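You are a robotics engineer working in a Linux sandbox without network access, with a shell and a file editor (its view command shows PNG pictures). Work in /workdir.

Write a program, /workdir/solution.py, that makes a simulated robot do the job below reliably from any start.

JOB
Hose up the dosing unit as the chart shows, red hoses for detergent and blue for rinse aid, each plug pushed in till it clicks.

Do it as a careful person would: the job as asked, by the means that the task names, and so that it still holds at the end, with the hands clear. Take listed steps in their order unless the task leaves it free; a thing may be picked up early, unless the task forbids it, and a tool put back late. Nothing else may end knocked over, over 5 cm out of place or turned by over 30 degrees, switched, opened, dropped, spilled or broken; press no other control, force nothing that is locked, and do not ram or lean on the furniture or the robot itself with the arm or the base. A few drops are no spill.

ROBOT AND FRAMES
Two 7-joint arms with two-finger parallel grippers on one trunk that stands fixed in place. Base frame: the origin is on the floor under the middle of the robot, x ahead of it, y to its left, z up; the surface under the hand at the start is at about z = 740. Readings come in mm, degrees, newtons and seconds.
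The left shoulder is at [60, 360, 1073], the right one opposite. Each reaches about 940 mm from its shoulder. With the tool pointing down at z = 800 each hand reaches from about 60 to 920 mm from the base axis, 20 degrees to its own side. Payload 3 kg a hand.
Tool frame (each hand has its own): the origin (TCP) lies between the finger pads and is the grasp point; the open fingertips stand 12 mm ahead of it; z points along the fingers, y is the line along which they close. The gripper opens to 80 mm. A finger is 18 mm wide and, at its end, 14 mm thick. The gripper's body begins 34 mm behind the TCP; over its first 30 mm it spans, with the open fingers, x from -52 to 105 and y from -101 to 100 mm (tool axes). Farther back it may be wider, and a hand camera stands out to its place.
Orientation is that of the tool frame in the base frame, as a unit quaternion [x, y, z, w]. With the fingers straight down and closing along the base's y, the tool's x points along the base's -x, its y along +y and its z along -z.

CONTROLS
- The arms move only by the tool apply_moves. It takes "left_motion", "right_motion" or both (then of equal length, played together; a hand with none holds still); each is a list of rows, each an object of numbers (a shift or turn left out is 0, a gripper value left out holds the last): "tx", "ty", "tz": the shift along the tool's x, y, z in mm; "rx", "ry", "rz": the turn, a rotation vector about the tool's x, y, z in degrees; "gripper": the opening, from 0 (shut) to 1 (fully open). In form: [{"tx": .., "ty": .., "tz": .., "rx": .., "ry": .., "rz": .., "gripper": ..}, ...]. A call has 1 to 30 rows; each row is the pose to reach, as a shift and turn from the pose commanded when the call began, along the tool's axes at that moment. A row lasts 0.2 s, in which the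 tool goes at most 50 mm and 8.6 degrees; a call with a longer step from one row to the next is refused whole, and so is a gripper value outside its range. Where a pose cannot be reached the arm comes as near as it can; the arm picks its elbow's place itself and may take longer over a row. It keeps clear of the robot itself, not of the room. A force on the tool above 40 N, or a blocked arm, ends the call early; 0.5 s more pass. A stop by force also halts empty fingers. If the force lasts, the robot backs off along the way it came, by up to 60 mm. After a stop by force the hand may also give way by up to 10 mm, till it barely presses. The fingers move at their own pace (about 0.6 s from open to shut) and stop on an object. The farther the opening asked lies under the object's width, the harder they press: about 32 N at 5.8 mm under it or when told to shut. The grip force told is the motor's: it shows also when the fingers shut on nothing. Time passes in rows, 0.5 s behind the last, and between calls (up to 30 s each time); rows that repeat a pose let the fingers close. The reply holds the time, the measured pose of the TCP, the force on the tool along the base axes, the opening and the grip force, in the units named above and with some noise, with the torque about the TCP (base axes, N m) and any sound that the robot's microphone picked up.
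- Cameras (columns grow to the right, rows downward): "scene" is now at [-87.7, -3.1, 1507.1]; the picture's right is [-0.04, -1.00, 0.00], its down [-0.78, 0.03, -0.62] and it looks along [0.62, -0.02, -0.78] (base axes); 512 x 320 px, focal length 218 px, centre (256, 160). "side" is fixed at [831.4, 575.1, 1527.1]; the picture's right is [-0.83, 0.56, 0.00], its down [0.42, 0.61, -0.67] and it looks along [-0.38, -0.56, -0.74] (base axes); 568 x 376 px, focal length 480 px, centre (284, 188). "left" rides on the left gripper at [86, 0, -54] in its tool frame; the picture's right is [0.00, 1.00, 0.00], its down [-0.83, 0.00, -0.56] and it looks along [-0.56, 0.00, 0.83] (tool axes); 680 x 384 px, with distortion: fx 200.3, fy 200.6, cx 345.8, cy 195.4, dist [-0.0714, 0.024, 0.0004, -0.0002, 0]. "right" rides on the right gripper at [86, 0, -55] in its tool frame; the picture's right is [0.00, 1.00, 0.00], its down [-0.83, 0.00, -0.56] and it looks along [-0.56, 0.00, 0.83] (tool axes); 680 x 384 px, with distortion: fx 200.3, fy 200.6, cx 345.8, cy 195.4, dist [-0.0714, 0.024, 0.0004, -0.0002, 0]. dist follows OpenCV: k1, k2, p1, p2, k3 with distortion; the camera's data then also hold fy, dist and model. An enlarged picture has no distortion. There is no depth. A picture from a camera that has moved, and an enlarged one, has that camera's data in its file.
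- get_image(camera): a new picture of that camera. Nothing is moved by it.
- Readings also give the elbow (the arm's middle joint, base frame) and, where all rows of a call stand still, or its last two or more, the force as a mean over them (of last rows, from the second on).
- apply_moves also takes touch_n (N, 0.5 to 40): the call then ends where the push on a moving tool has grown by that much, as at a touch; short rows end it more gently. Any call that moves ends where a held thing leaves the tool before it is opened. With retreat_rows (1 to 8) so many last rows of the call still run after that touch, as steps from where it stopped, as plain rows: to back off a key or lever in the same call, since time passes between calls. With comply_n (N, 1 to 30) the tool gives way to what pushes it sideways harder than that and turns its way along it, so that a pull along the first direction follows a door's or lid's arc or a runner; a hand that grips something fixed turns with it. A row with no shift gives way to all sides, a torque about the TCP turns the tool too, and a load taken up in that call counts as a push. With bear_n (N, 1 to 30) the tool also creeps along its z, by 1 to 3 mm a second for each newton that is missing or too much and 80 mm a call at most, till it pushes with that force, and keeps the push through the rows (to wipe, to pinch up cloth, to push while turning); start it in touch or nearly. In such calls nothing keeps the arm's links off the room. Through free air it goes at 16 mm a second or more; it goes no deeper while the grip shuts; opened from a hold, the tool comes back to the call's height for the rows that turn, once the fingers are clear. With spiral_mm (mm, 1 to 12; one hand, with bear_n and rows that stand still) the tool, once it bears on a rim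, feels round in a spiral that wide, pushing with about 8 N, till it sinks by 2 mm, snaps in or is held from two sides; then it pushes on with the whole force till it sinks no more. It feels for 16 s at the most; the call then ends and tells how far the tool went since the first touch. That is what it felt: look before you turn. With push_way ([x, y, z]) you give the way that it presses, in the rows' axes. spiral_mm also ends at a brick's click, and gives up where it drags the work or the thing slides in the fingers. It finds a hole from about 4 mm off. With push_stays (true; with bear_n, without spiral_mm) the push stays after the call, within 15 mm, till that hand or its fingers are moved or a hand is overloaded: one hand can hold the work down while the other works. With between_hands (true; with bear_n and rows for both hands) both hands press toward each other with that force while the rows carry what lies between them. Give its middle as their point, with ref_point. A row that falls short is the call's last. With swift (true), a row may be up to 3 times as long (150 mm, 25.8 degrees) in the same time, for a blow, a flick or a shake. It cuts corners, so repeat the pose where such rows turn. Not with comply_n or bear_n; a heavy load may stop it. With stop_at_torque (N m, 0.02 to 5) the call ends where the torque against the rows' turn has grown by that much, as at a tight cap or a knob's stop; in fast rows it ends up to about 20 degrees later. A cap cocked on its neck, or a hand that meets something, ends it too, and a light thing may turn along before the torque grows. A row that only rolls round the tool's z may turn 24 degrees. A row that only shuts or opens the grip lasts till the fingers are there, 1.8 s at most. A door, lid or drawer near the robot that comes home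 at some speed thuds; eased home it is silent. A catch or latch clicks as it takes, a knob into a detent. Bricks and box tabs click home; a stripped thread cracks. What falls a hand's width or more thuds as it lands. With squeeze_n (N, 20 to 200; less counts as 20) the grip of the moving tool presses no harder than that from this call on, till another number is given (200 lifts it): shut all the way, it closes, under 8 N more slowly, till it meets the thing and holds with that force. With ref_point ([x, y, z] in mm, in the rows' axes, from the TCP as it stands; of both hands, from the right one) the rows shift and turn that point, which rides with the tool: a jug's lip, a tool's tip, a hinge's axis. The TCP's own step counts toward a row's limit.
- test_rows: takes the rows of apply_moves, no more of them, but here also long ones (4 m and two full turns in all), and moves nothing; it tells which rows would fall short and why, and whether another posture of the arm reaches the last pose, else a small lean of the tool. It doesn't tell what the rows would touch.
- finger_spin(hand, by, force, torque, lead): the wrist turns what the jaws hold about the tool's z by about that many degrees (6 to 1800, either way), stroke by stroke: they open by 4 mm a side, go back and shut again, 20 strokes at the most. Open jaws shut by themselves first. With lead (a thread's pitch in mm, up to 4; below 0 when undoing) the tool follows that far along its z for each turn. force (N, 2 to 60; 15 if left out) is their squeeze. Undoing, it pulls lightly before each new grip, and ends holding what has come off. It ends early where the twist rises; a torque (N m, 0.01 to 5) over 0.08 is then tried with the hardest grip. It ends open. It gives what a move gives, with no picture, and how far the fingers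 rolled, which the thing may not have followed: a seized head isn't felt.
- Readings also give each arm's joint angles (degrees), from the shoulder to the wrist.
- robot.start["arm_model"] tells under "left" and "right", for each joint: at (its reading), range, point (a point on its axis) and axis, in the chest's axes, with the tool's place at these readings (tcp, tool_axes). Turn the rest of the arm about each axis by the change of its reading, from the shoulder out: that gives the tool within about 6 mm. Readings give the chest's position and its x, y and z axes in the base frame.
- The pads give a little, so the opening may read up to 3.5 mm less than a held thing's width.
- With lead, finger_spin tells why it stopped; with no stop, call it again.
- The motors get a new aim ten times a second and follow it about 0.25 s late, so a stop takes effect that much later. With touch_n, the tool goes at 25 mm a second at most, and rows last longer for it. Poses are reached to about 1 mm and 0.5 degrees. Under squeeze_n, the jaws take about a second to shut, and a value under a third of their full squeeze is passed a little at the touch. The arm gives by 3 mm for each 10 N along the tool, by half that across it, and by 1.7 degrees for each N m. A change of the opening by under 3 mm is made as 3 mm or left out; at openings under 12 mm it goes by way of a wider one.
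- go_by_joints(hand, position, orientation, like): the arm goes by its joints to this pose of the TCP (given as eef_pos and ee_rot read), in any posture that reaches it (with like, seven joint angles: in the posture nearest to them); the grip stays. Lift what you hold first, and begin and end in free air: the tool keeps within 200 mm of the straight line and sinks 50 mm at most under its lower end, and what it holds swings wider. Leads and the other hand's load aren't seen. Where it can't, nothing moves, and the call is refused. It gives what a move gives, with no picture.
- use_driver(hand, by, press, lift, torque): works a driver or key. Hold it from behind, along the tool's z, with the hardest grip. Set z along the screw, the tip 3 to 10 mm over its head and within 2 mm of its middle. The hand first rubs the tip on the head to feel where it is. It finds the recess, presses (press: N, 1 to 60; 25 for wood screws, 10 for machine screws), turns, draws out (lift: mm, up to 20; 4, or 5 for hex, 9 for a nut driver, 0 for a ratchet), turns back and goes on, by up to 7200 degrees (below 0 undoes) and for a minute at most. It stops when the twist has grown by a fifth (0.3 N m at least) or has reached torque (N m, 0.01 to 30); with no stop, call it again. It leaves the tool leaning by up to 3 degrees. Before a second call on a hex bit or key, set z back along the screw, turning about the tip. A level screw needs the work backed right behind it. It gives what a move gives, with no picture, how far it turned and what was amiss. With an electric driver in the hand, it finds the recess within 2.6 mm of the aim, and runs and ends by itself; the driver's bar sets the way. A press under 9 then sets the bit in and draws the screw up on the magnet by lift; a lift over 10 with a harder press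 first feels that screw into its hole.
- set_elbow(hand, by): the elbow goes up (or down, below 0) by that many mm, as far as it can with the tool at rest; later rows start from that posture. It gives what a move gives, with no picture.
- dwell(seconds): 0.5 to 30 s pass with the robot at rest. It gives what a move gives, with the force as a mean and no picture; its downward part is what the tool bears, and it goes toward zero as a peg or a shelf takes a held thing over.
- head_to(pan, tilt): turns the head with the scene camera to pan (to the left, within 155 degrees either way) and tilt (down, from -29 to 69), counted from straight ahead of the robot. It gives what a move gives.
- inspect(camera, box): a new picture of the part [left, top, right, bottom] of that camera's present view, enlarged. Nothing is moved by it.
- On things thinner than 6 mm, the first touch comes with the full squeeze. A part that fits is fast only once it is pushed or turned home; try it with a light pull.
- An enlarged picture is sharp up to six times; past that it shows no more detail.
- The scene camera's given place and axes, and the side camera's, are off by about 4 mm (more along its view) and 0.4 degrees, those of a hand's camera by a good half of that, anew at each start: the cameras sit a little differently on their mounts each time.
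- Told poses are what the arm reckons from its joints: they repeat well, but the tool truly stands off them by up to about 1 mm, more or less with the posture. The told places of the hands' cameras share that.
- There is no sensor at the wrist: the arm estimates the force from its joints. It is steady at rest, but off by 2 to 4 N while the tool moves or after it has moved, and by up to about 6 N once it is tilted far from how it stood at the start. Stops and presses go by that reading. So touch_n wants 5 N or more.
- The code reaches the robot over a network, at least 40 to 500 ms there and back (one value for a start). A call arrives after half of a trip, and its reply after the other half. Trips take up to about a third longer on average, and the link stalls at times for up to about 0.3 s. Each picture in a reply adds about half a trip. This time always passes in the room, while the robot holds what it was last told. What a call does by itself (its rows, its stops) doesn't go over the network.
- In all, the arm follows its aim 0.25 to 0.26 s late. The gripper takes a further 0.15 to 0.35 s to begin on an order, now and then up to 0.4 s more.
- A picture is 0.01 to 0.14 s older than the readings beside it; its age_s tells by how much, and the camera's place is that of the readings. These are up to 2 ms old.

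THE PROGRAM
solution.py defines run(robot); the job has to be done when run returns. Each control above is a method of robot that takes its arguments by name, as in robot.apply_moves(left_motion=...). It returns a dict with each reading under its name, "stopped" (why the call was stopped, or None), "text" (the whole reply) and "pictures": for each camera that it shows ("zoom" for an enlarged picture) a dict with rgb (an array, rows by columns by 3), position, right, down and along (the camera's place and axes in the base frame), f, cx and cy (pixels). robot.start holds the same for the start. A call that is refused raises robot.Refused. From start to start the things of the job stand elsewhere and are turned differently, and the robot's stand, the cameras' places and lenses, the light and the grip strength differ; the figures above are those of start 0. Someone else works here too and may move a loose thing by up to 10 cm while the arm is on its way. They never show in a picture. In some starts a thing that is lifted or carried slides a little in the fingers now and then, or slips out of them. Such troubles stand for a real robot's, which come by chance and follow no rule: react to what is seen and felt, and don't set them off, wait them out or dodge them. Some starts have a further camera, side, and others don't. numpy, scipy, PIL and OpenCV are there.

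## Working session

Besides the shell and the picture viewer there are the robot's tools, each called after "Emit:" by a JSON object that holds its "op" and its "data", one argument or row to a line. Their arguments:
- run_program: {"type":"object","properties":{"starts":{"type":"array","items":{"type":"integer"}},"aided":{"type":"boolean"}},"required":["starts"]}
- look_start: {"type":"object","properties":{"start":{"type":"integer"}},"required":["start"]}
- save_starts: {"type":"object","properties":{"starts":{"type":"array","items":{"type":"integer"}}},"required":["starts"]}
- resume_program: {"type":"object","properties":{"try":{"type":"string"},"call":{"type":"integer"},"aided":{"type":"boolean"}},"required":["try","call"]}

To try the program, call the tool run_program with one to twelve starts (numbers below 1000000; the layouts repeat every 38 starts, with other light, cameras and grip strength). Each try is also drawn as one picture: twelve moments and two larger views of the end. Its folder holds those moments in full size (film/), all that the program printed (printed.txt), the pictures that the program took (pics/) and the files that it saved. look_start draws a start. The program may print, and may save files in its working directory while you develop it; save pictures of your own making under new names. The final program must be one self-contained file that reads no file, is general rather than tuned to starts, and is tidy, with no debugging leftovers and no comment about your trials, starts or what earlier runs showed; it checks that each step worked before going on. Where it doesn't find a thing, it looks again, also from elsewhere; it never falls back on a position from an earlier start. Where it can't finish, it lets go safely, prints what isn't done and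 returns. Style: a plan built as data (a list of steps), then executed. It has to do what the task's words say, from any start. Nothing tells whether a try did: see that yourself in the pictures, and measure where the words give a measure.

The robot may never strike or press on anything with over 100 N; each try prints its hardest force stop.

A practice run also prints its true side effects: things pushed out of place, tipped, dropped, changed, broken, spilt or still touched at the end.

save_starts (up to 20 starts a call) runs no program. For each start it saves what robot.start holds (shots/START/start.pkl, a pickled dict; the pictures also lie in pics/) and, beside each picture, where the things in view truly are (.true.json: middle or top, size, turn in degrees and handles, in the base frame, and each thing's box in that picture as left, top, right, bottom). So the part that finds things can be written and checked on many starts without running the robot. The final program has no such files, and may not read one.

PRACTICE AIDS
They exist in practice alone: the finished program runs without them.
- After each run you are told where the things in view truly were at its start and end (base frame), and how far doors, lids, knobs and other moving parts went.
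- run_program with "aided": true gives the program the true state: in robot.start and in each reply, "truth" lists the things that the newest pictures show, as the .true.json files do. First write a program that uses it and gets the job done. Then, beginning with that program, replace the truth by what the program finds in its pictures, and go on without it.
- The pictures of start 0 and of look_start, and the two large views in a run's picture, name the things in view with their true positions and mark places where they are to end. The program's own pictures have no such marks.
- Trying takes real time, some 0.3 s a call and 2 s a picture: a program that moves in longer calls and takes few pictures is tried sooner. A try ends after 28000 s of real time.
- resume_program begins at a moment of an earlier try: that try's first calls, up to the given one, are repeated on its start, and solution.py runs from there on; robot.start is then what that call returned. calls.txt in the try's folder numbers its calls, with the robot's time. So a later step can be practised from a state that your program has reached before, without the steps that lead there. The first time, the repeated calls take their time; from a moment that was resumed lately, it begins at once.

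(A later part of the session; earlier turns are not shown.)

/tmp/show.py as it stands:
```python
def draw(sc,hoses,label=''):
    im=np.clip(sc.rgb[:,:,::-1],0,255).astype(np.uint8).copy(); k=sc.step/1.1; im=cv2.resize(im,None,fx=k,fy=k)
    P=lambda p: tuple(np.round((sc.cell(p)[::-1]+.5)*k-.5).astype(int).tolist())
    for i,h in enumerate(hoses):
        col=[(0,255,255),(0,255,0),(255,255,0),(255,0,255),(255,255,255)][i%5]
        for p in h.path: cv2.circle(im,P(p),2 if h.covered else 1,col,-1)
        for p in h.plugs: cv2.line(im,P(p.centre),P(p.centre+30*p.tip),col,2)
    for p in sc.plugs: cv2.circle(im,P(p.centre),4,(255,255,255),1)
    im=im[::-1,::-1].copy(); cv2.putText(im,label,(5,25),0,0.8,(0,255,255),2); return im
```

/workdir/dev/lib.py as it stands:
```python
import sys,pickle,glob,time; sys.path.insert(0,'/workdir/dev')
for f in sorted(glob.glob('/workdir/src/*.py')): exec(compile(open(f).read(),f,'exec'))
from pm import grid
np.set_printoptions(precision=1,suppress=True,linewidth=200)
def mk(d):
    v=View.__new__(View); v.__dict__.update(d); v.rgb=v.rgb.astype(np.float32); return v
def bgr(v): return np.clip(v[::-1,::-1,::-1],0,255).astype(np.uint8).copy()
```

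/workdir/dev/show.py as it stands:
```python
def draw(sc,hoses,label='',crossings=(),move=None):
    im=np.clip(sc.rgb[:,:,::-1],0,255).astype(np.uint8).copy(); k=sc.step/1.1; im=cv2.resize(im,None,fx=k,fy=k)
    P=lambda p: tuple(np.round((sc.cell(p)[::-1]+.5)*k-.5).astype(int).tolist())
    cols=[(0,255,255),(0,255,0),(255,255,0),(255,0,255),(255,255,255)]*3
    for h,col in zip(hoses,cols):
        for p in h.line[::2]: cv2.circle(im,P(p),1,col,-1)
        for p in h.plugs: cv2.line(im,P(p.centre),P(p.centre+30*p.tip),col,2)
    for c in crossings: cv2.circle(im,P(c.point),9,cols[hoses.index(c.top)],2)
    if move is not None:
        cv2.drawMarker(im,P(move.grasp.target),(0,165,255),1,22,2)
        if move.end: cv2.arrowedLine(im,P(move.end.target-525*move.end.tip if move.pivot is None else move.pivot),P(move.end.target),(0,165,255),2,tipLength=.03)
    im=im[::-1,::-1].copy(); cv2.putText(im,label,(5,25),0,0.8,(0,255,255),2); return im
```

```bash
cd /workdir && cat src/60_job.py
```

```text
# Each step joins two sockets with a hose. An end is (hand, socket, the way the hand faces in degrees from straight
# ahead); the outer socket comes first. A step waits for the sockets from which its plug would bar the hand.
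PLAN = [
    dict(colour="red", waits_for=[], ends=[("left", "detergent CAN", -35), ("right", "detergent IN", -10)]),
    dict(colour="blue", waits_for=[], ends=[("right", "BOILER", 25), ("left", "rinse OUT", 5)]),
    dict(colour="blue", waits_for=["detergent CAN"], ends=[("left", "rinse CAN", -38), ("right", "rinse IN", -10)]),
    dict(colour="red", waits_for=["BOILER"], ends=[("right", "TANK", 35), ("left", "detergent OUT", 5)]),
]
TABLE_BOX = [134, 8, 557, 247]
SEATED = 12.7
PARKING = {"left": 520, "right": -400}
TURNS = 60


def upright(hand):
    return grip_frame(SIDE[hand] * Y, Z, 0)


class Job:
    """Works through the plan, looking at the table anew before each hose."""

    def __init__(self, robot):
        self.rig, self.held, self.tried = Rig(robot), {}, []
        self.dosing = self.table = self.hose = self.move = None
        self.fruitless = 0

    def table_poses(self, place_of, yaw):
        rot = turn(Z, yaw) @ turn(Y, 15 - abs(yaw) / 4) @ DOWN
        return {hand: (place_of(205 * SIDE[hand] - 25 - 1.6 * yaw), rot) for hand in HANDS}

    def locate_unit(self):
        """Finds the dosing unit, then measures it and the cameras' mounts from three sides."""
        rig = self.rig
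        for ahead, left in ((540, -15), (590, -15), (440, -15), (540, 60), (540, -80)):
            rig.glide(self.table_poses(lambda y: vec(ahead, left + y, 1080), 0), exact=False)
            guess = find_unit([rig.look(hand, TABLE_BOX) for hand in HANDS])
            if guess is None:
                continue
            views = []
            for yaw in (-50, 50, 0):
                rig.glide(self.table_poses(lambda y: guess.at(-90, y, 1080), yaw), exact=False)
                views += [rig.look_at(hand, guess.poses[part][0], 120)
                          for hand, part in (("left", "cans"), ("left", "pump"), ("right", "pump"), ("right", "block"))]
            if fit := calibrate(views, guess):
                self.dosing, rig.mounts = fit
                rig.wall = self.dosing.at(0, WALL, 0)[1]
                return
        raise Trouble("the dosing unit was not found")

    def survey(self, yaw):
        """Looks at the table with both hands' cameras, and makes out the hoses and how they cross."""
        poses = self.table_poses(lambda y: self.dosing.at(-90, y, 1080), yaw)
        for hand in sorted(HANDS, key=lambda hand: SIDE[hand] * self.rig.pose(hand)[0][1]):
            self.rig.swing(hand, *poses[hand])
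        views = [self.rig.look(hand, TABLE_BOX) for hand in HANDS]
        if loose := {name for name in self.dosing.plugged if self.dosing.looks_empty(name, views)}:
            self.dosing.plugged -= loose
            raise Trouble(f"no plug is seen in {' and '.join(loose)}")
        scene = Scene(views, self.dosing, self.dosing.at(-345, -600, 0), self.dosing.at(20, 450, 0), 1.5)
        hoses = scene.find_hoses()
        crossings = [self.crossing(scene, pair, *meeting) for pair in itertools.combinations(hoses, 2) for meeting in meetings(*pair)]
        self.table = Table(scene, hoses, crossings, self.rig, [step["colour"] for step in self.next_steps()], self.tried)

    def crossing(self, scene, pair, point, shared):
        """Which of two hoses lies on top at a point; two of one colour take a closer look, and it stays in doubt."""
        alike = pair[0].colour == pair[1].colour
        views = [self.rig.look_at(scene.nearest_view(point).hand, point, 50)] if alike else scene.views
        close = Scene(views, self.dosing, point - 45, point + 45, 0.6)
        top, under = sorted(pair, key=lambda hose: close.dimming(hose, point))
        return Crossing(top, under, point, not alike and shared < 35 and close.dimming(top, point) < 0.45)

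    def look_closely(self, hand, grasp):
        """The grasp, corrected by a picture from close above."""
        view = self.rig.look_at(hand, grasp.target, 60)
        scene = Scene([view], self.dosing, grasp.target - 60, grasp.target + 60, 0.7)
        if grasp.width == PLUG_WIDTH:
            for plug in scene.plugs:
                if plug.colour == grasp.colour and np.linalg.norm(plug.centre - grasp.target) < 15 and plug.tip @ grasp.tip > 0.9:
                    return grasp.moved(plug.centre, plug.tip)
        else:
            points = scene.grid[scene.tints[grasp.colour] > 0.5]
            points = points[np.linalg.norm(points - grasp.target, axis=1) < 12]
            if len(points) > 80:
                return grasp.moved(points.mean(0), grasp.tip)
        raise Trouble("the hose no longer lies where it was seen")

    def park(self, hand):
        self.rig.swing(hand, *self.rig.arms[hand].unfolded(self.dosing.at(-170, PARKING[hand], 1080), turn(Z, -45 * SIDE[hand]) @ DOWN))

    def drift(self, hand, place, rot, **options):
        """Moves a hand straight through free air, as near to a pose as the arm can easily go."""
        return self.rig.glide({hand: self.rig.arms[hand].unfolded(place, rot)}, exact=False, **options)

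    def come_down(self, hand, grasp):
        """Sets the fingers down as the grasp, or the rake, asks after a close look; gives it as corrected."""
        rig = self.rig
        self.tried.append(grasp.target)
        rig.swing(hand, *rig.arms[hand].above(grasp.place, grasp.rot), rig.posture(hand, grasp.place, grasp.rot))
        # A hand that has to look from aside also draws back, or a finger would hide the plug.
        aside = rig.arms[hand].unfolded(grasp.place + 70 * Z, grasp.rot)[0][0] - grasp.place[0]
        back = min(aside, max(0, 60 * grasp.rot[2, 0])) * unit(grasp.rot[:, 0] * (1, 1, 0))
        self.drift(hand, grasp.place + 70 * Z - back, grasp.rot, opening=grasp.looking)
        grasp = self.look_closely(hand, grasp)
        self.drift(hand, grasp.place + 60 * Z, grasp.rot, step=3, opening=grasp.opening)
        rig.glide({hand: (grasp.place + 22 * Z, grasp.rot)}, step=5, touch_n=15)
        for _ in range(2):
            rig.glide({hand: (grasp.place, grasp.rot)}, step=3, touch_n=7)
            if rig.pose(hand)[0][2] < grasp.place[2] + grasp.leeway:
                return grasp
            rig.glide({hand: (rig.pose(hand)[0] + 5 * Z, grasp.rot)})
        raise Trouble("a finger came down on something")

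    def take(self, hand, grasp, slack=1.5):
        grasp = self.come_down(hand, grasp)
        self.rig.grip(hand, 0)
        if not grasp.width - 3.5 < self.rig.gap(hand) < grasp.width + slack:
            raise Trouble("the fingers did not shut on the hose as they should")
        self.held[hand] = grasp

    def lift(self, hand):
        """Takes a hand up off the table or a socket, and away from the unit."""
        place, rot = self.rig.pose(hand)
        front = self.dosing.at(-130, 0, 0)[0]
        if place[2] < 920:
            self.rig.glide({hand: (place + 25 * Z, rot)}, step=15, exact=False)
            self.drift(hand, place + 55 * Z, rot)
        if place[0] > front:
            self.drift(hand, vec(front, place[1], max(self.rig.pose(hand)[0][2], TABLE + 90)), rot)

    def let_go(self, hand, way, opening):
        """Opens the fingers a little, draws the hand back and opens them fully."""
        self.held.pop(hand, None)
        self.rig.grip(hand, opening)
        place, rot = self.rig.pose(hand)
        self.rig.glide({hand: (place + 30 * way, rot)}, step=15, exact=False)
        self.drift(hand, place + 100 * way, rot)
        self.rig.grip(hand, 80)

    def lower(self, ends):
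        """Lowers the held ends onto the table in the given grasps."""
        self.rig.glide({hand: (end.place + 25 * Z, end.rot) for hand, end in ends.items()})
        for hand, end in ends.items():
            self.rig.glide({hand: (end.place + Z, end.rot)}, step=5, touch_n=7)

    def rake_out(self, hand, rake):
        """Draws a hose away from the unit with the shut fingertips."""
        self.rig.grip(hand, 0)
        rake = self.come_down(hand, rake)
        self.rig.glide({hand: (rake.place - 70 * X, rake.rot)}, step=8, exact=False)
        self.rig.glide({hand: (rake.place - 60 * X + 120 * Z, rake.rot)}, step=20, exact=False)

    def overhangs(self, hand, colour):
        """Whether the free hand sees a hose of this colour across the table's edge, where none was at the last survey."""
        strip = level_grid(self.dosing.at(EDGE - 15, -450, 0), self.dosing.at(EDGE + 3, 400, 0), HOSE_Z, 2)
        rgb, inside = self.rig.look_at(hand, self.dosing.at(EDGE, 50 * SIDE[hand], TABLE), 250).sample(strip)
        before = self.table.scene.read(self.table.scene.tints[colour], strip).max(0) > 0.5
        now = (tint(rgb, colour) * inside > 0.5).sum(0)
        return now[~ndimage.binary_dilation(before, iterations=8)].sum() > 8

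    def hang(self, hand, end):
        """Lifts the held end till the hose hangs free, and lets the hose down straight along a lane."""
        rig, length = self.rig, SPAN - end.beyond

        def waypoint(back, up, lean=0, margin=0):
            place = np.maximum(end.place + length * (up * Z - back * end.tip), (self.dosing.at(EDGE + margin, 0, 0)[0], -np.inf, 0))
            return rig.arms[hand].unfolded(place, turn(X, -SIDE[hand] * lean) @ end.rot)

        lean = next((lean for lean in (30, 45, 60) if rig.posture(hand, *waypoint(1.0, 1.03, lean)) is not None), 75)
        for margin in (85, 130, 160):
            rig.swing(hand, *waypoint(0.25, 0.45))
            rig.swing(hand, *waypoint(1.0, 1.0, lean, margin))
            rig.call("dwell", seconds=5)
            rig.glide({hand: waypoint(0.8, 0.85, 0.7 * lean, margin)}, exact=False)
            rig.swing(hand, *waypoint(0.35, 0.4, 0, margin / 2), rig.posture(hand, end.place, end.rot))
            self.lower({hand: end})
            if not self.overhangs(OTHER[hand], end.colour):
                break
            self.lift(hand)
        self.let_go(hand, Z, end.opening)

    def swing_over(self, hand, end, pivot):
        """Lifts the held end off whatever it lies on, as far as the pivot, and lays it down in a new direction."""
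        rig, length, front = self.rig, np.linalg.norm(end.target - pivot), self.dosing.at(-130, 0, 0)[0]
        last = rig.posture(hand, end.place, end.rot)
        for towards, out, up, like in ((self.held[hand], 0.6, 0.7, None), (end, 0.6, 0.7, last), (end, 0.87, 0.4, last)):
            place = pivot + length * out * unit(towards.target - pivot) + max(length * up, 70) * Z
            rig.swing(hand, *rig.arms[hand].unfolded(np.minimum(place, (front, np.inf, np.inf)), end.rot), like)
        self.lower({hand: end})
        self.let_go(hand, Z, end.opening)

    def put_down(self):
        """Lays down what the hands hold: as the present move has it, or else along the best lane."""
        hand, *others = sorted(self.held, reverse=True)
        if self.move:
            end, pivot = self.held[hand].moved(self.move.end.target, self.move.end.tip), self.move.pivot
            return self.hang(hand, end) if pivot is None else self.swing_over(hand, end, pivot)
        spot, tail = self.table.best_lane(hand, self.hose, self.held[hand])
        way = unit(spot - tail)
        if not others:
            return self.hang(hand, self.held[hand].moved(spot, way))
        middle = np.mean([self.rig.pose(hand)[0] for hand in HANDS], 0)
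        for hand in HANDS:
            self.rig.swing(hand, *self.carrying_pose(hand, middle))
        self.rig.glide({hand: self.carrying_pose(hand, (spot + tail) / 2) for hand in HANDS}, exact=False)
        ends = {"right": self.laying("right", spot, way), "left": self.laying("left", tail, -way)}
        self.lower(ends)
        slid = [hand for hand, end in ends.items() if end.width == HOSE_WIDTH]
        for hand in slid or ends:
            self.let_go(hand, Z, ends[hand].opening)
        # A hose that has slid may also have rolled in the fingers; it untwists as it hangs from the other hand.
        if self.held:
            self.park(slid[0])
            self.lift(OTHER[slid[0]])
            self.put_down()

    def laying(self, hand, spot, tip):
        """The grasp that lays a held plug down near a spot; if the plug has slid out, the fingers hold the hose behind it."""
        grasp = self.held[hand]
        if self.rig.gap(hand) < PLUG_WIDTH - 3.5:
            grasp = Grasp(grasp.colour, grasp.target, tip, HOSE_WIDTH, rise=6, beyond=80)
        return grasp.moved(spot - (8 + grasp.beyond) * tip, tip)

    def rearrange(self, move):
        """Makes one of the table's moves, which lays a hose better for mounting."""
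        self.hose, self.move = move.hose, move
        self.park(OTHER[move.hand])
        if move.end is None:
            return self.rake_out(move.hand, move.grasp)
        self.take(move.hand, move.grasp, slack=0.29 * move.grasp.width)
        self.lift(move.hand)
        self.put_down()

    def carrying_pose(self, hand, middle):
        """The pose in which a hand holds its plug while the hose hangs slack between both hands."""
        left = max(middle[1] + 170 * SIDE[hand], self.rig.wall + 280)
        return vec(max(self.dosing.at(-190, 0, 0)[0], 400), left, 980), upright(hand)

    def check_grip(self, hand, name):
        """How the plug sits in the fingers, provided that it can go into a socket so with the hand above the table."""
        grip = measure_grip(self.rig.look(hand, GRIP_BOX), self.rig.pose(hand)[0], self.held[hand].colour)
        flattest = 37 if name in PARTS["block"]["sockets"] else 32
        if grip is None or not ((grip > (flattest, 3, -3)) & (grip < (68, 17, 14))).all():
            raise Trouble("a plug has shifted in the fingers")
        return grip

    def seat(self, name, facing, grip):
        """The pose of a hand that holds a plug home in a socket with this grip, and the level way it faces."""
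        way, (slant, behind, above) = heading(facing + self.dosing.poses["pump"][1]), grip
        return self.dosing.socket(name) - above * way + (SEATED + behind) * Z, grip_frame(-Z, -way, slant), way

    def plug_in(self, hand, name, facing):
        """Pushes the held plug into a socket till it clicks, and lets go of it."""
        rig, (seat, rot, way) = self.rig, self.seat(name, facing, self.check_grip(hand, name))
        rig.swing(hand, seat - 70 * way + 100 * Z, rot, rig.posture(hand, seat, rot))
        for lean in (0, 0, 2, -2):
            rig.glide({hand: (seat + 50 * Z, rot)})
            seat, rot, _ = self.seat(name, facing, self.check_grip(hand, name) + (lean, 0, 0))
            rig.glide({hand: (seat + 19 * Z, rot)}, step=15)
            reply = rig.call("apply_moves", **{hand + "_motion": [{}] * 3}, bear_n=30, spiral_mm=5, push_way=(rot.T @ -Z).tolist())
            if "snap" in reply["text"]:
                self.dosing.plugged.add(name)
                return self.let_go(hand, -rot[:, 2], 25)
        raise Trouble(f"the plug did not click into {name}")

    def unplug(self, colour, hand, name, facing):
        """Takes a plug out of its socket again, so that its hose can be laid out anew."""
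        rig, (seat, rot, way) = self.rig, self.seat(name, facing, USUAL_GRIP)
        rig.swing(hand, seat - 90 * rot[:, 2], rot, rig.posture(hand, seat, rot))
        rig.glide({hand: (seat - 45 * rot[:, 2], rot)}, step=15, opening=34)
        rig.glide({hand: (seat, rot)}, step=5, touch_n=10)
        rig.grip(hand, 0)
        if abs(rig.gap(hand) - PLUG_WIDTH + 1) > 2.5:
            self.let_go(hand, -rot[:, 2], 34)
            raise Trouble(f"the plug in {name} could not be taken")
        self.held[hand] = mounting_grasp(Plug(colour, 0, 0, 0))
        rig.glide({hand: (seat + 25 * Z, rot)}, step=2)
        self.dosing.plugged.remove(name)
        rig.glide({hand: (seat + 50 * Z, rot)})
        rig.glide({hand: (seat - 70 * way + 100 * Z, rot)}, exact=False)

    def connect(self, step, hose):
        """Takes a hose by both plugs and pushes them into the step's sockets."""
        rig, self.hose, self.move = self.rig, hose, None
        self.park("right")
        for hand, plug in zip(HANDS, sorted(hose.plugs, key=lambda plug: -plug.centre[1])):
            self.take(hand, mounting_grasp(plug))
        self.tried.clear()
        for rise in (25, 45):
            poses = {hand: (rig.pose(hand)[0] + rise * vec(0, -0.2 * SIDE[hand], 1), rig.pose(hand)[1]) for hand in HANDS}
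            rig.glide({hand: rig.arms[hand].unfolded(*pose) if rise > 25 else pose for hand, pose in poses.items()}, exact=False)
        (first, socket, _), (second, inner_socket, _) = outer, inner = step["ends"]
        rig.glide({hand: self.carrying_pose(hand, self.dosing.socket(socket) - 90 * SIDE[first] * Y) for hand in HANDS}, exact=False)
        self.check_grip(second, inner_socket)
        self.plug_in(*outer)
        self.park(first)
        self.plug_in(*inner)
        self.leave_loop(second, self.dosing.socket(inner_socket))

    def leave_loop(self, hand, foot):
        """Draws a hand gently back from the foot of a mounted hose, leaning so that its loop slides off the palm, or else a finger."""
        for lean, back, z in ((30, 280, 1000), (-15, 200, 1110)):
            rot = turn(Y, lean) @ DOWN
            self.rig.swing(hand, vec(foot[0] - 130, foot[1], 950), rot)
            if not self.drift(hand, vec(foot[0] - back, foot[1], z), rot, step=8, touch_n=10)["stopped"]:
                return
        raise Trouble("a hand is caught in a mounted hose")

    def unhook(self, hand):
        """Frees a hand if the loop of a mounted hose pulls on it."""
        (place, rot), pull = self.rig.pose(hand), self.rig.force(hand)
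        feet = [np.mean([self.dosing.socket(end[1]) for end in step["ends"]], 0) for step in PLAN if step not in self.open_steps()]
        foot = max(feet, key=lambda foot: unit(foot - place) @ pull, default=None)
        if foot is not None and unit(foot - place) @ pull > 9:
            self.drift(hand, place + 30 * unit(pull), rot)
            if OTHER[hand] not in self.held:
                self.lift(OTHER[hand])
                self.park(OTHER[hand])
            self.leave_loop(hand, foot)

    def advance(self):
        """Does the most useful next thing: connects a hose, or lays one ready for that."""
        table, moves = self.table, list(self.table.moves())
        fetches = [move for move in moves if len(move.hose.plugs) < 2 and move.end and move.pivot is None and not table.tries(move.grasp.target)]
        for step, hose in itertools.product(self.next_steps(), table.hoses):
            if hose.colour == step["colour"] and table.is_ready(hose) and not fetches:
                self.fruitless = 0
                return self.connect(step, hose)
        self.fruitless = 0 if moves else self.fruitless + 1
        if not moves:
            return print("No hose can be taken as seen from here.")
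        self.rearrange(min(fetches or moves, key=lambda move: move.cost + 0.4 * table.tries(move.grasp.target) + self.rig.random.random() * len(self.tried) / 20))

    def recover(self):
        """After trouble: takes a half-mounted hose off again, puts back what the hands hold, and leaves them clear."""
        rig = self.rig
        rig.call("dwell", seconds=1)
        self.tried += self.tried[-1:]
        if self.move and self.move.pivot is not None:
            self.move = self.move._replace(end=self.move.grasp)
        for hand in HANDS:
            self.unhook(hand)
            if hand not in self.held or rig.gap(hand) < 2:
                self.held.pop(hand, None)
                rig.grip(hand, max(rig.gap(hand), 29))
            self.lift(hand)
        for hand in HANDS:
            if hand not in self.held:
                rig.grip(hand, 80)
                self.park(hand)
        for step in self.open_steps():
            for hand, name, facing in step["ends"]:
                if name in self.dosing.plugged and hand not in self.held:
                    if OTHER[hand] in self.held:
                        rig.swing(OTHER[hand], *self.carrying_pose(OTHER[hand], self.dosing.socket(name) - 90 * SIDE[hand] * Y))
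                    self.move = None
                    self.unplug(step["colour"], hand, name, facing)
        if self.held:
            self.put_down()

    def release(self):
        """The plainest way to empty the hands: each goes down upright in front of the unit and opens just above the table."""
        rig = self.rig
        for hand in list(self.held):
            with contextlib.suppress(Trouble, rig.robot.Refused):
                self.lift(hand)
                spot = self.dosing.at(-170, 0, 0) * X + rig.pose(hand)[0] * Y
                rig.swing(hand, *rig.arms[hand].unfolded(spot + (TABLE + 120) * Z, upright(hand)))
                self.drift(hand, spot + (TABLE + 25) * Z, upright(hand), step=5, touch_n=7)
            with contextlib.suppress(Trouble, rig.robot.Refused):
                self.let_go(hand, Z, 40)

    def give_up(self):
        """Lets go of what the hands still hold, and says what is left undone."""
        self.release()
        for step in self.open_steps():
            print(f"Not done: the {step['colour']} hose between {step['ends'][0][1]} and {step['ends'][1][1]}.")

    def open_steps(self):
        return [step for step in PLAN if any(name not in self.dosing.plugged for _, name, _ in step["ends"])]

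    def next_steps(self):
        return [step for step in self.open_steps() if self.dosing.plugged.issuperset(step["waits_for"])]

    def work(self):
        """Looks and acts in turns till every step of the plan is seen to be done; False if that does not come about."""
        troubles = 0
        for _ in range(TURNS):
            if self.fruitless == 6 or troubles == 8:
                break
            try:
                if troubles > 3:
                    self.release()
                if troubles:
                    self.recover()
                troubles = 0
                self.survey((0, -30, 30)[self.fruitless % 3] if self.open_steps() else 0)
                if not self.open_steps():
                    return True
                self.advance()
            except (Trouble, self.rig.robot.Refused) as trouble:
                print(f"Trying anew: {str(trouble).split(';')[0]}.")
                troubles += 1
        return False


def run(robot):
    job = Job(robot)
    try:
        job.locate_unit()
    except (Trouble, robot.Refused) as trouble:
        return print(f"No hose is connected: {trouble}.")
    if job.work():
        print("All four hoses have clicked in and are seen in their sockets.")
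    else:
        job.give_up()
```

```bash
cd /workdir && cat mk.sh && cat dev/v6.py && cat dev/ev.sh && ls runs | tail -30 && ls dev
```

```text
#!/bin/bash
cd /workdir; python - <<'P'
import glob
print(end='',file=open('solution.py','w'))
open('solution.py','w').write('\n\n\n'.join(open(f).read().strip('\n') for f in sorted(glob.glob('src/*.py')))+'\n')
P
if [ "$1" != final ]; then (echo; cat dev/show.py dev/hook.py "$@") >> solution.py; fi
python -m py_compile solution.py
exec(open('dev/lib.py').read()); exec(open('dev/show.py').read())
st=pickle.load(open('shots/0/start.pkl','rb')); import types; SH=Rig(types.SimpleNamespace(start=st)); ims=[]
for f in sys.argv[1:]:
    vs,po,pl=pickle.load(open('runs/%s.pkl'%f,'rb'))
    vs=[mk(v) for v in vs]; u=Unit(po); u.plugged=pl; SH.wall=u.at(0,WALL,0)[1]; sc=Scene(vs,u,u.at(-345,-600,0),u.at(20,450,0),1.5); H=sc.find_hoses(); t=time.time(); C=[]; info=[]
    for a,b in itertools.combinations(H,2):
        for p,n in meetings(a,b):
            g=Scene(vs,u,p-45,p+45,0.6); da,db=g.dimming(a,p),g.dimming(b,p); C.append(Crossing(*((a,b) if da<db else (b,a)),p,a.colour!=b.colour and n<35 and min(da,db)<.45)); info.append('%.2f/%.2f'%(da,db))
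    W=[s['colour'] for s in PLAN if any(n not in pl for _,n,_ in s['ends']) and pl.issuperset(s['waits_for'])]
    T=Table(sc,H,C,SH,W,[]); M=sorted(T.moves(),key=lambda m:m.cost)
    print(f,len(H),W,[int(T.is_ready(h)) for h in H],info,'now %.1f'%T.disorder(),['%.1f%s'%(m.cost,'R' if m.end is None else 'H' if m.pivot is None else 'S') for m in M[:5]],"%.1fs"%(time.time()-t),M and (M[0].hand,getattr(M[0].grasp,'style','')))
    ims.append(cv2.resize(draw(sc,H,f,C,M[0] if M else None),None,fx=.66,fy=.66,interpolation=cv2.INTER_AREA))
cv2.imwrite('view/a.png',grid(ims,3))
#!/bin/bash
# events of a run
for d in "$@"; do echo "== $d"; grep -E "^(take|hang|rake|connect|recover|plug_in|unplug|swing_over)|stopped in|REFUSED|short|heard: [^s]" /workdir/runs/$d/log.txt | grep -v -E "changed by as much|bears again.*snap" | sed -E 's/array//g; s/ +/ /g; s/\{.*\}//; s/out of reach, approached as far as the arm can//' | cut -c1-${W:-230}; done
037_start1024
038_start1024
039_start1024
040_start1024
041_start1024
042_start1000
042_start1001
042_start1022
042_start1023
042_start1024
042_start1025
043_start1002
043_start1003
043_start1004
043_start1005
043_start1019
043_start1023
044_start1026
044_start1027
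044_start1028
044_start1029
044_start1030
044_start1031
044_start1032
044_start1033
044_start1034
044_start1035
044_start1036
044_start1037
045_start1026
60_job_old.txt
base.py
bn.sh
c1.py
c2.py
cam.py
ch.py
ch2.py
e1.py
e2.py
edges.pkl
el.py
ev.sh
geo.py
h1.py
h2.py
h3.py
h4.py
h5.py
hook.py
hs.py
k1.py
k2.py
k3.py
k4.py
k5.py
k6.py
k7.py
kin.py
lib.py
m2.py
mj.py
mont.py
new.pkl
old.pkl
ortho.py
p1.py
pm.py
r1.py
r2.py
rb.py
rg.py
rt.py
scan.py
show.py
src_029
src_030
src_044
st.py
st2.py
st3.py
st4.py
stats.py
sub.py
t1.py
t2.py
t3.py
tr.py
v1.py
v10.py
v2.py
v3.py
v4.py
v5.py
v6.py
v7.pkl
v7.py
v8.py
v9.py
wb.py
wb2.py
x1.py
x2.py
x3.py
x4.py
x5.py
x6.py
x7.py
z1.py
z2.py
z3.py
```

```bash
cd /workdir && cat src/45_grasp.py src/50_rig.py
```

```text
# The mounting grasp: the fingers lean along the plug, so that the hand stays in front of the unit when the nose
# points down. The TCP lies behind the plug's middle and above its axis.
SLANT, BEHIND, ABOVE = 43, 10, 8
PLUG_WIDTH, HOSE_WIDTH = 17, 6


@functools.cache
def box_points(low, high, spacing):
    points = np.stack(np.meshgrid(*[np.linspace(a, b, math.ceil((b - a) / spacing) + 1) for a, b in zip(low, high)]), -1).reshape(-1, 3)
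    return points[((points == low) | (points == high)).any(1)]


@functools.cache
def hand_points(opening):
    """Points on the fingers, knuckles, palm, camera and wrist, in tool axes."""
    half = opening / 2
    return np.vstack([box_points((-9, -half - 14, -10), (9, half + 14, 12), 2), box_points((-11, -half - 35, -37), (11, half + 35, -22), 6)]
                     + [box_points(*box, 9) for box in (((-20, -95, -46), (20, 95, -37)), ((-25, -101, -104), (25, 101, -46)),
                                                        ((-52, -14, -82), (-28, 14, -41)), ((72, -14, -82), (108, 14, -45)),
                                                        ((-55, -55, -210), (55, 55, -104)))])


class Touchdown:
    """A pose of a hand on the table, at a hose or plug of some colour and width that lies at `target`.

    The fingers are `looking` wide for the close look and `opening` wide to come down; they may stop `leeway` too high.
    """

    def fits(self, scene, relief):
        """Whether the hand can come down without touching anything else."""
        points = hand_points(self.opening) @ self.rot.T + self.place
        return (points[:, 2] > scene.read(relief, points, order=0)).all()


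class Grasp(Touchdown):
    """A way to take a plug or a hose; `tip` points to the hose's end, and its plug lies `beyond` the target."""

    leeway, looking = 2, 80

    def __init__(self, colour, target, tip, width, slant=0, roll=0, facing=1, behind=0, rise=0, beyond=0):
        self.colour, self.width, self.beyond, self.style = colour, width, beyond, (slant, roll, facing, behind, rise, beyond)
        self.target, self.tip, self.opening, self.facing = target, tip, width + 12, facing
        self.rot = turn(tip, roll) @ grip_frame(facing * tip, Z, facing * slant)
        lowest = 12 * self.rot[2, 2] - 9 * abs(self.rot[2, 0]) - (self.opening / 2 + 14) * abs(self.rot[2, 1])
        height = TABLE + rise + (1.5 if width == PLUG_WIDTH else 0.7) - lowest
        self.place = target - behind * tip + (height - target[2]) * (turn(tip, roll) @ Z) / math.cos(math.radians(roll))

    def moved(self, target, tip):
        return Grasp(self.colour, vec(target[0], target[1], self.target[2]), tip, self.width, *self.style)


class Rake(Touchdown):
    """A way to set the shut fingers down behind a hose that lies too close to the unit to be taken."""

    width, opening, leeway, looking = HOSE_WIDTH, 0, 6, 0

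    def __init__(self, colour, target, tip, lean, yaw):
        self.colour, self.target, self.tip, self.style = colour, target, tip, (lean, yaw)
        self.rot = turn(Z, yaw) @ turn(Y, -lean) @ DOWN
        self.place = vec(target[0] + 4 + 14 * abs(self.rot[0, 1]), target[1], TABLE + 1) - self.rot @ vec(9, 0, 12)

    def moved(self, target, tip):
        return Rake(self.colour, np.minimum(target, self.target + (2, np.inf, 0)), tip, *self.style)


def mounting_grasp(plug):
    return Grasp(plug.colour, plug.centre, plug.tip, PLUG_WIDTH, SLANT, behind=BEHIND)


def carrying_grasps(plug, line):
    """The ways to take a hose at or near one of its plugs, as (cost, grasp), the surest first."""
    ways = []
    for slant, roll, facing, rise in itertools.product((0, 20, -20, 40), (0, 12, -12), (1, -1), (0, 6)):
        grasp = Grasp(plug.colour, plug.centre, plug.tip, PLUG_WIDTH, slant, roll, facing, rise=rise)
        if grasp.place[2] < PLUG_Z + 15:
            ways.append((abs(slant) / 400 + abs(roll) / 80 + (facing < 0) / 3 + rise / 30, grasp))
    for i, slant, facing in itertools.product(range(6, min(len(line) - 2, 33)), (0, 20, -20), (1, -1)):
        grasp = Grasp(plug.colour, line[i], unit(line[i - 2] - line[i + 2]), HOSE_WIDTH, slant, 0, facing, beyond=STRIDE * i)
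        ways.append((0.5 + max(0, i - 8) + i / 50 + abs(slant) / 400 + (facing < 0) / 3, grasp))
    return sorted(ways, key=lambda way: way[0])
class Trouble(Exception):
    """A move or a step did not come out as meant."""


class Rig:
    """The robot with its latest readings, and the ways to move and to look."""

    def __init__(self, robot):
        self.robot, self.readings = robot, robot.start
        self.arms = {hand: Arm(robot.start, hand) for hand in HANDS}
        self.mounts = {hand: np.zeros(6) for hand in HANDS}
        self.lenses = {hand: self.lens(hand, robot.start["pictures"][hand]) for hand in HANDS}
        self.wall = -560.0
        self.random = np.random.default_rng(0)

    def lens(self, hand, picture):
        place, rot = self.pose(hand)
        axes = np.array([picture[k] for k in ("right", "down", "along")]) @ rot
        return (np.array(picture["position"]) - place) @ rot, axes, picture["f"], vec(picture["cx"], picture["cy"])

    def pose(self, hand):
        return vec(*self.readings[hand + "_eef_pos"]), Rotation.from_quat(self.readings[hand + "_ee_rot"]).as_matrix()

    def joints(self, hand):
        return vec(*self.readings[hand + "_joint angles"])

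    def gap(self, hand):
        return self.readings[hand + "_finger_gap"]

    def force(self, hand):
        return vec(*self.readings[hand + "_force"])

    def call(self, control, **arguments):
        reply = getattr(self.robot, control)(**arguments)
        if "left_eef_pos" in reply:
            self.readings = reply
        return reply

    def look(self, hand, box):
        picture = self.call("inspect", camera=hand, box=[int(v) for v in box])["pictures"]["zoom"]
        return View(picture, hand, self.pose(hand)[1]).correct(self.mounts[hand])

    def look_at(self, hand, point, radius):
        """An enlarged picture of what lies within about `radius` of a point."""
        (place, rot), (offset, axes, focal, centre) = self.pose(hand), self.lenses[hand]
        local = axes @ ((point - place) @ rot - offset)
        half = np.clip(focal * radius / local[2], 32, 190) * vec(680 / 384, 1)
        middle = np.clip(local[:2] / local[2] * focal + centre, half, vec(680, 384) - half)
        return self.look(hand, [*(middle - half), *(middle + half)])

    def grip(self, hand, opening):
        return self.call("apply_moves", **{hand + "_motion": [{"gripper": min(1, opening / 80)}] * 2})

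    def glide(self, goals, step=30, opening=None, exact=True, **options):
        """Moves each given hand in a straight line to its pose; with options, a stop is the caller's to read."""
        for _ in range(4):
            ways = {}
            for hand, (place, rot) in goals.items():
                now, axes = self.pose(hand)
                ways[hand] = np.append((place - now) @ axes, Rotation.from_matrix(axes.T @ rot).as_rotvec(degrees=True))
            count = max(1, *(math.ceil(max(np.linalg.norm(w[:3]) / step, np.linalg.norm(w[3:]) / 7)) for w in ways.values()))
            extra = {} if opening is None else {"gripper": opening / 80}
            rows = {hand + "_motion": [dict(zip(("tx", "ty", "tz", "rx", "ry", "rz"), (way * i / count).tolist()), **extra)
                                       for i in range(1, min(count, 30) + 1)] for hand, way in ways.items()}
            reply = self.call("apply_moves", **rows, **options)
            if options:
                return reply
            if reply["stopped"]:
                raise Trouble(reply["stopped"])
            if all(self.has_reached(hand, *goal) for hand, goal in goals.items()) or (not exact and count <= 30):
                return reply
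        raise Trouble("an arm fell short of its pose")

    def has_reached(self, hand, place, rot):
        now, axes = self.pose(hand)
        return np.linalg.norm(now - place) < 4 and Rotation.from_matrix(axes.T @ rot).magnitude() < math.radians(2.5)

    def nearness(self, hand, q):
        """How near each posture brings the elbow and the wrist to the wall, the table or the trunk."""
        points = self.arms[hand].forward(q)[2]
        elbow, wrist = points[:, 3], points[:, 5]
        return (np.exp((self.wall + 185 - elbow[:, 1]) / 15) + np.exp((self.wall + 165 - wrist[:, 1]) / 15)
                + np.exp((1200 - elbow[:, 2]) / 60) + np.exp((90 - SIDE[hand] * elbow[:, 1]) / 50))

    def strain(self, hand, q):
        """How bad each posture is: near an obstacle, a joint's limit or a singularity, or far from the usual."""
        arm = self.arms[hand]
        margin = np.minimum(q - arm.low, arm.high - q)
        slack = np.linalg.svd(arm.jacobian(q)[2], compute_uv=False)[:, -1]
        return (self.nearness(hand, q) + 4 * np.exp(-margin / vec(10, 10, 10, 3, 10, 10, 10)).sum(1) + 3 * np.exp(-slack / 0.08)
                + np.linalg.norm(q - vec(10, 10, 0, 135, 0, 55, 0), axis=1) / 200)

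    def is_easy(self, hand, place, rot):
        """Whether an arm reaches a pose, and the one above it from which it comes down, with little strain."""
        low = self.posture(hand, place, rot, seeds=50)
        high = None if low is None else self.posture(hand, *self.arms[hand].above(place, rot), low, seeds=50)
        return high is not None and self.strain(hand, np.array([low, high])).max() < 4

    def posture(self, hand, place, rot, like=None, seeds=120):
        """The least strained posture for a pose, near a given one if asked; None if there is none."""
        arm, scatter = self.arms[hand], self.random.normal(size=(seeds, 7)) * [40, 30, 40, 20, 90, 30, 90]
        q, reached = arm.inverse(place, rot, arm.home + scatter if like is None else like + scatter * np.linspace(0, 0.7, seeds)[:, None])
        if not reached.any():
            return None
        q = q[reached]
        return q[(self.strain(hand, q) + (0 if like is None else ((q - like) ** 2).sum(1) / 1000)).argmin()]

    def route(self, hand, goal, spread):
        """Postures on the way to a goal posture that keep the TCP on the straight line, after their mean strain."""
        arm, start = self.arms[hand], self.joints(hand)
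        ends = arm.forward(np.array([start, goal]))[0]
        legs = math.ceil(max(np.abs(goal - start).max() / 45, np.linalg.norm(ends[1] - ends[0]) / 250, 0.1))
        paths, costs = start[None, None], np.zeros(1)
        for share in np.arange(1, legs + 1) / legs:
            layer = goal[None]
            if share < 1:
                seeds = start + (goal - start) * share + self.random.normal(size=(150, 7)) * spread * self.random.random((150, 1))
                layer, reached = arm.inverse(ends[0] + (ends[1] - ends[0]) * share, None, seeds, 15)
                layer = layer[reached] if reached.any() else layer
            best = np.argsort(costs)[:60]
            paths, costs, change = paths[best], costs[best], layer[None] - paths[best, -1, None]
            between = np.mean([self.nearness(hand, (layer - part * change).reshape(-1, 7)) for part in (0.25, 0.5, 0.75)], 0)
            total = costs[:, None] + (change ** 2).sum(2) / 2000 + between.reshape(len(best), -1) + self.strain(hand, layer)
            paths, costs = np.concatenate([paths[total.argmin(0)], layer[:, None]], 1), total.min(0)
        return costs[0] / legs, paths[0, 1:]

    def swing(self, hand, place, rot, like=None):
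        """Takes a hand through free air to a pose by the joints, in a good posture or one like the given."""
        arm = self.arms[hand]
        for spread in (15, 25, 35):
            goal = self.posture(hand, place, rot, like)
            if goal is None:
                raise Trouble("a pose is out of reach")
            route = self.route(hand, goal, spread)
            for wider in (35, 50, 50, 65):
                if route[0] > 7:
                    route = min(route, self.route(hand, goal, wider), key=lambda found: found[0])
            try:
                for q in route[1]:
                    tcp, axes = arm.forward(q)[:2]
                    reply = self.call("go_by_joints", hand=hand, position=tcp[0].tolist(), like=q.tolist(),
                                      orientation=Rotation.from_matrix(axes[0]).as_quat().tolist())
                    if reply["stopped"]:
                        raise Trouble(reply["stopped"])
                break
            except self.robot.Refused:
                continue
        if not self.has_reached(hand, place, rot):
            self.glide({hand: (place, rot)}, exact=False)
```

```bash
cd /workdir && python dev/v6.py 044_start1026/s09 044_start1026/s10 044_start1026/s11 044_start1026/s12 044_start1026/s13 044_start1026/s16 044_start1026/s25 044_start1026/s40 044_start1026/s43 044_start1026/s44 044_start1026/s45 044_start1026/s46 && cat dev/show.py | head -60
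```

```text
044_start1026/s09 2 ['blue', 'red'] [0, 0] ['0.03/2.14', '2.22/0.06', '0.06/2.13'] now 5.8 ['3.9S', '4.8S', '6.3S'] 2.8s ('left', (20, -12, 1, 0, 0, 0))
044_start1026/s10 2 ['blue', 'red'] [0, 0] ['98.65/0.05', '0.07/2.04'] now 4.8 ['3.6S', '5.3S', '5.6S'] 3.4s ('left', (0, 0, 1, 0, 0, 0))
044_start1026/s11 2 ['blue', 'red'] [0, 0] ['0.06/2.03', '3.53/0.06'] now 3.5 ['4.0S', '4.1S', '4.2S'] 3.5s ('left', (0, 0, 1, 0, 0, 0))
044_start1026/s12 2 ['blue', 'red'] [0, 0] ['0.06/1.98', '98.42/0.11'] now 4.1 ['3.7S', '4.6S', '5.6S'] 3.3s ('left', (0, 0, 1, 0, 0, 0))
044_start1026/s13 2 ['blue', 'red'] [0, 0] ['0.02/2.04', '2.19/0.02'] now 3.6 ['4.1S', '4.1S', '4.3S'] 3.0s ('right', (0, 0, 1, 0, 0, 0))
044_start1026/s16 2 ['blue', 'red'] [0, 0] ['0.06/2.12', '3.16/0.03'] now 3.6 ['4.1S', '4.3S', '5.0S'] 2.7s ('right', (0, 0, 1, 0, 0, 0))
044_start1026/s25 2 ['blue', 'red'] [0, 0] ['2.11/0.05', '2.87/0.02', '0.06/2.01'] now 4.2 ['3.3S', '4.8S', '4.9S'] 3.2s ('left', (0, 0, 1, 0, 0, 0))
044_start1026/s40 2 ['blue', 'red'] [0, 0] ['2.34/0.04', '0.09/2.41'] now 4.2 ['3.5S', '3.7S', '5.0S'] 3.2s ('left', (20, 0, 1, 0, 0, 0))
044_start1026/s43 2 ['blue', 'red'] [0, 0] ['3.19/0.00', '0.03/3.04'] now 5.0 ['3.7S', '3.8S', '4.3S'] 2.7s ('right', (0, 0, 1, 0, 0, 0))
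044_start1026/s44 2 ['blue', 'red'] [0, 0] ['2.40/0.04', '0.01/2.46', '3.39/0.02'] now 4.2 ['4.9S', '4.9S', '5.0S'] 2.8s ('right', (0, 0, 1, 0, 0, 0))
044_start1026/s45 2 ['blue', 'red'] [0, 0] ['2.31/0.07', '0.04/2.40', '4.39/0.01'] now 4.2 ['4.9S', '5.0S', '5.0S'] 2.7s ('right', (0, 0, 1, 0, 0, 0))
044_start1026/s46 2 ['blue', 'red'] [0, 0] ['2.16/0.03', '0.02/2.27', '2.02/0.03'] now 5.5 ['4.2S', '4.6S', '6.2S'] 2.9s ('right', (0, 0, 1, 0, 0, 0))
def draw(sc,hoses,label='',crossings=(),move=None):
    im=np.clip(sc.rgb[:,:,::-1],0,255).astype(np.uint8).copy(); k=sc.step/1.1; im=cv2.resize(im,None,fx=k,fy=k)
    P=lambda p: tuple(np.round((sc.cell(p)[::-1]+.5)*k-.5).astype(int).tolist())
    cols=[(0,255,255),(0,255,0),(255,255,0),(255,0,255),(255,255,255)]*3
    for h,col in zip(hoses,cols):
        for p in h.line[::2]: cv2.circle(im,P(p),1,col,-1)
        for p in h.plugs: cv2.line(im,P(p.centre),P(p.centre+30*p.tip),col,2)
    for c in crossings: cv2.circle(im,P(c.point),9,cols[hoses.index(c.top)],2)
    if move is not None:
        cv2.drawMarker(im,P(move.grasp.target),(0,165,255),1,22,2)
        if move.end: cv2.arrowedLine(im,P(move.end.target-525*move.end.tip if move.pivot is None else move.pivot),P(move.end.target),(0,165,255),2,tipLength=.03)
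    im=im[::-1,::-1].copy(); cv2.putText(im,label,(5,25),0,0.8,(0,255,255),2); return im
```

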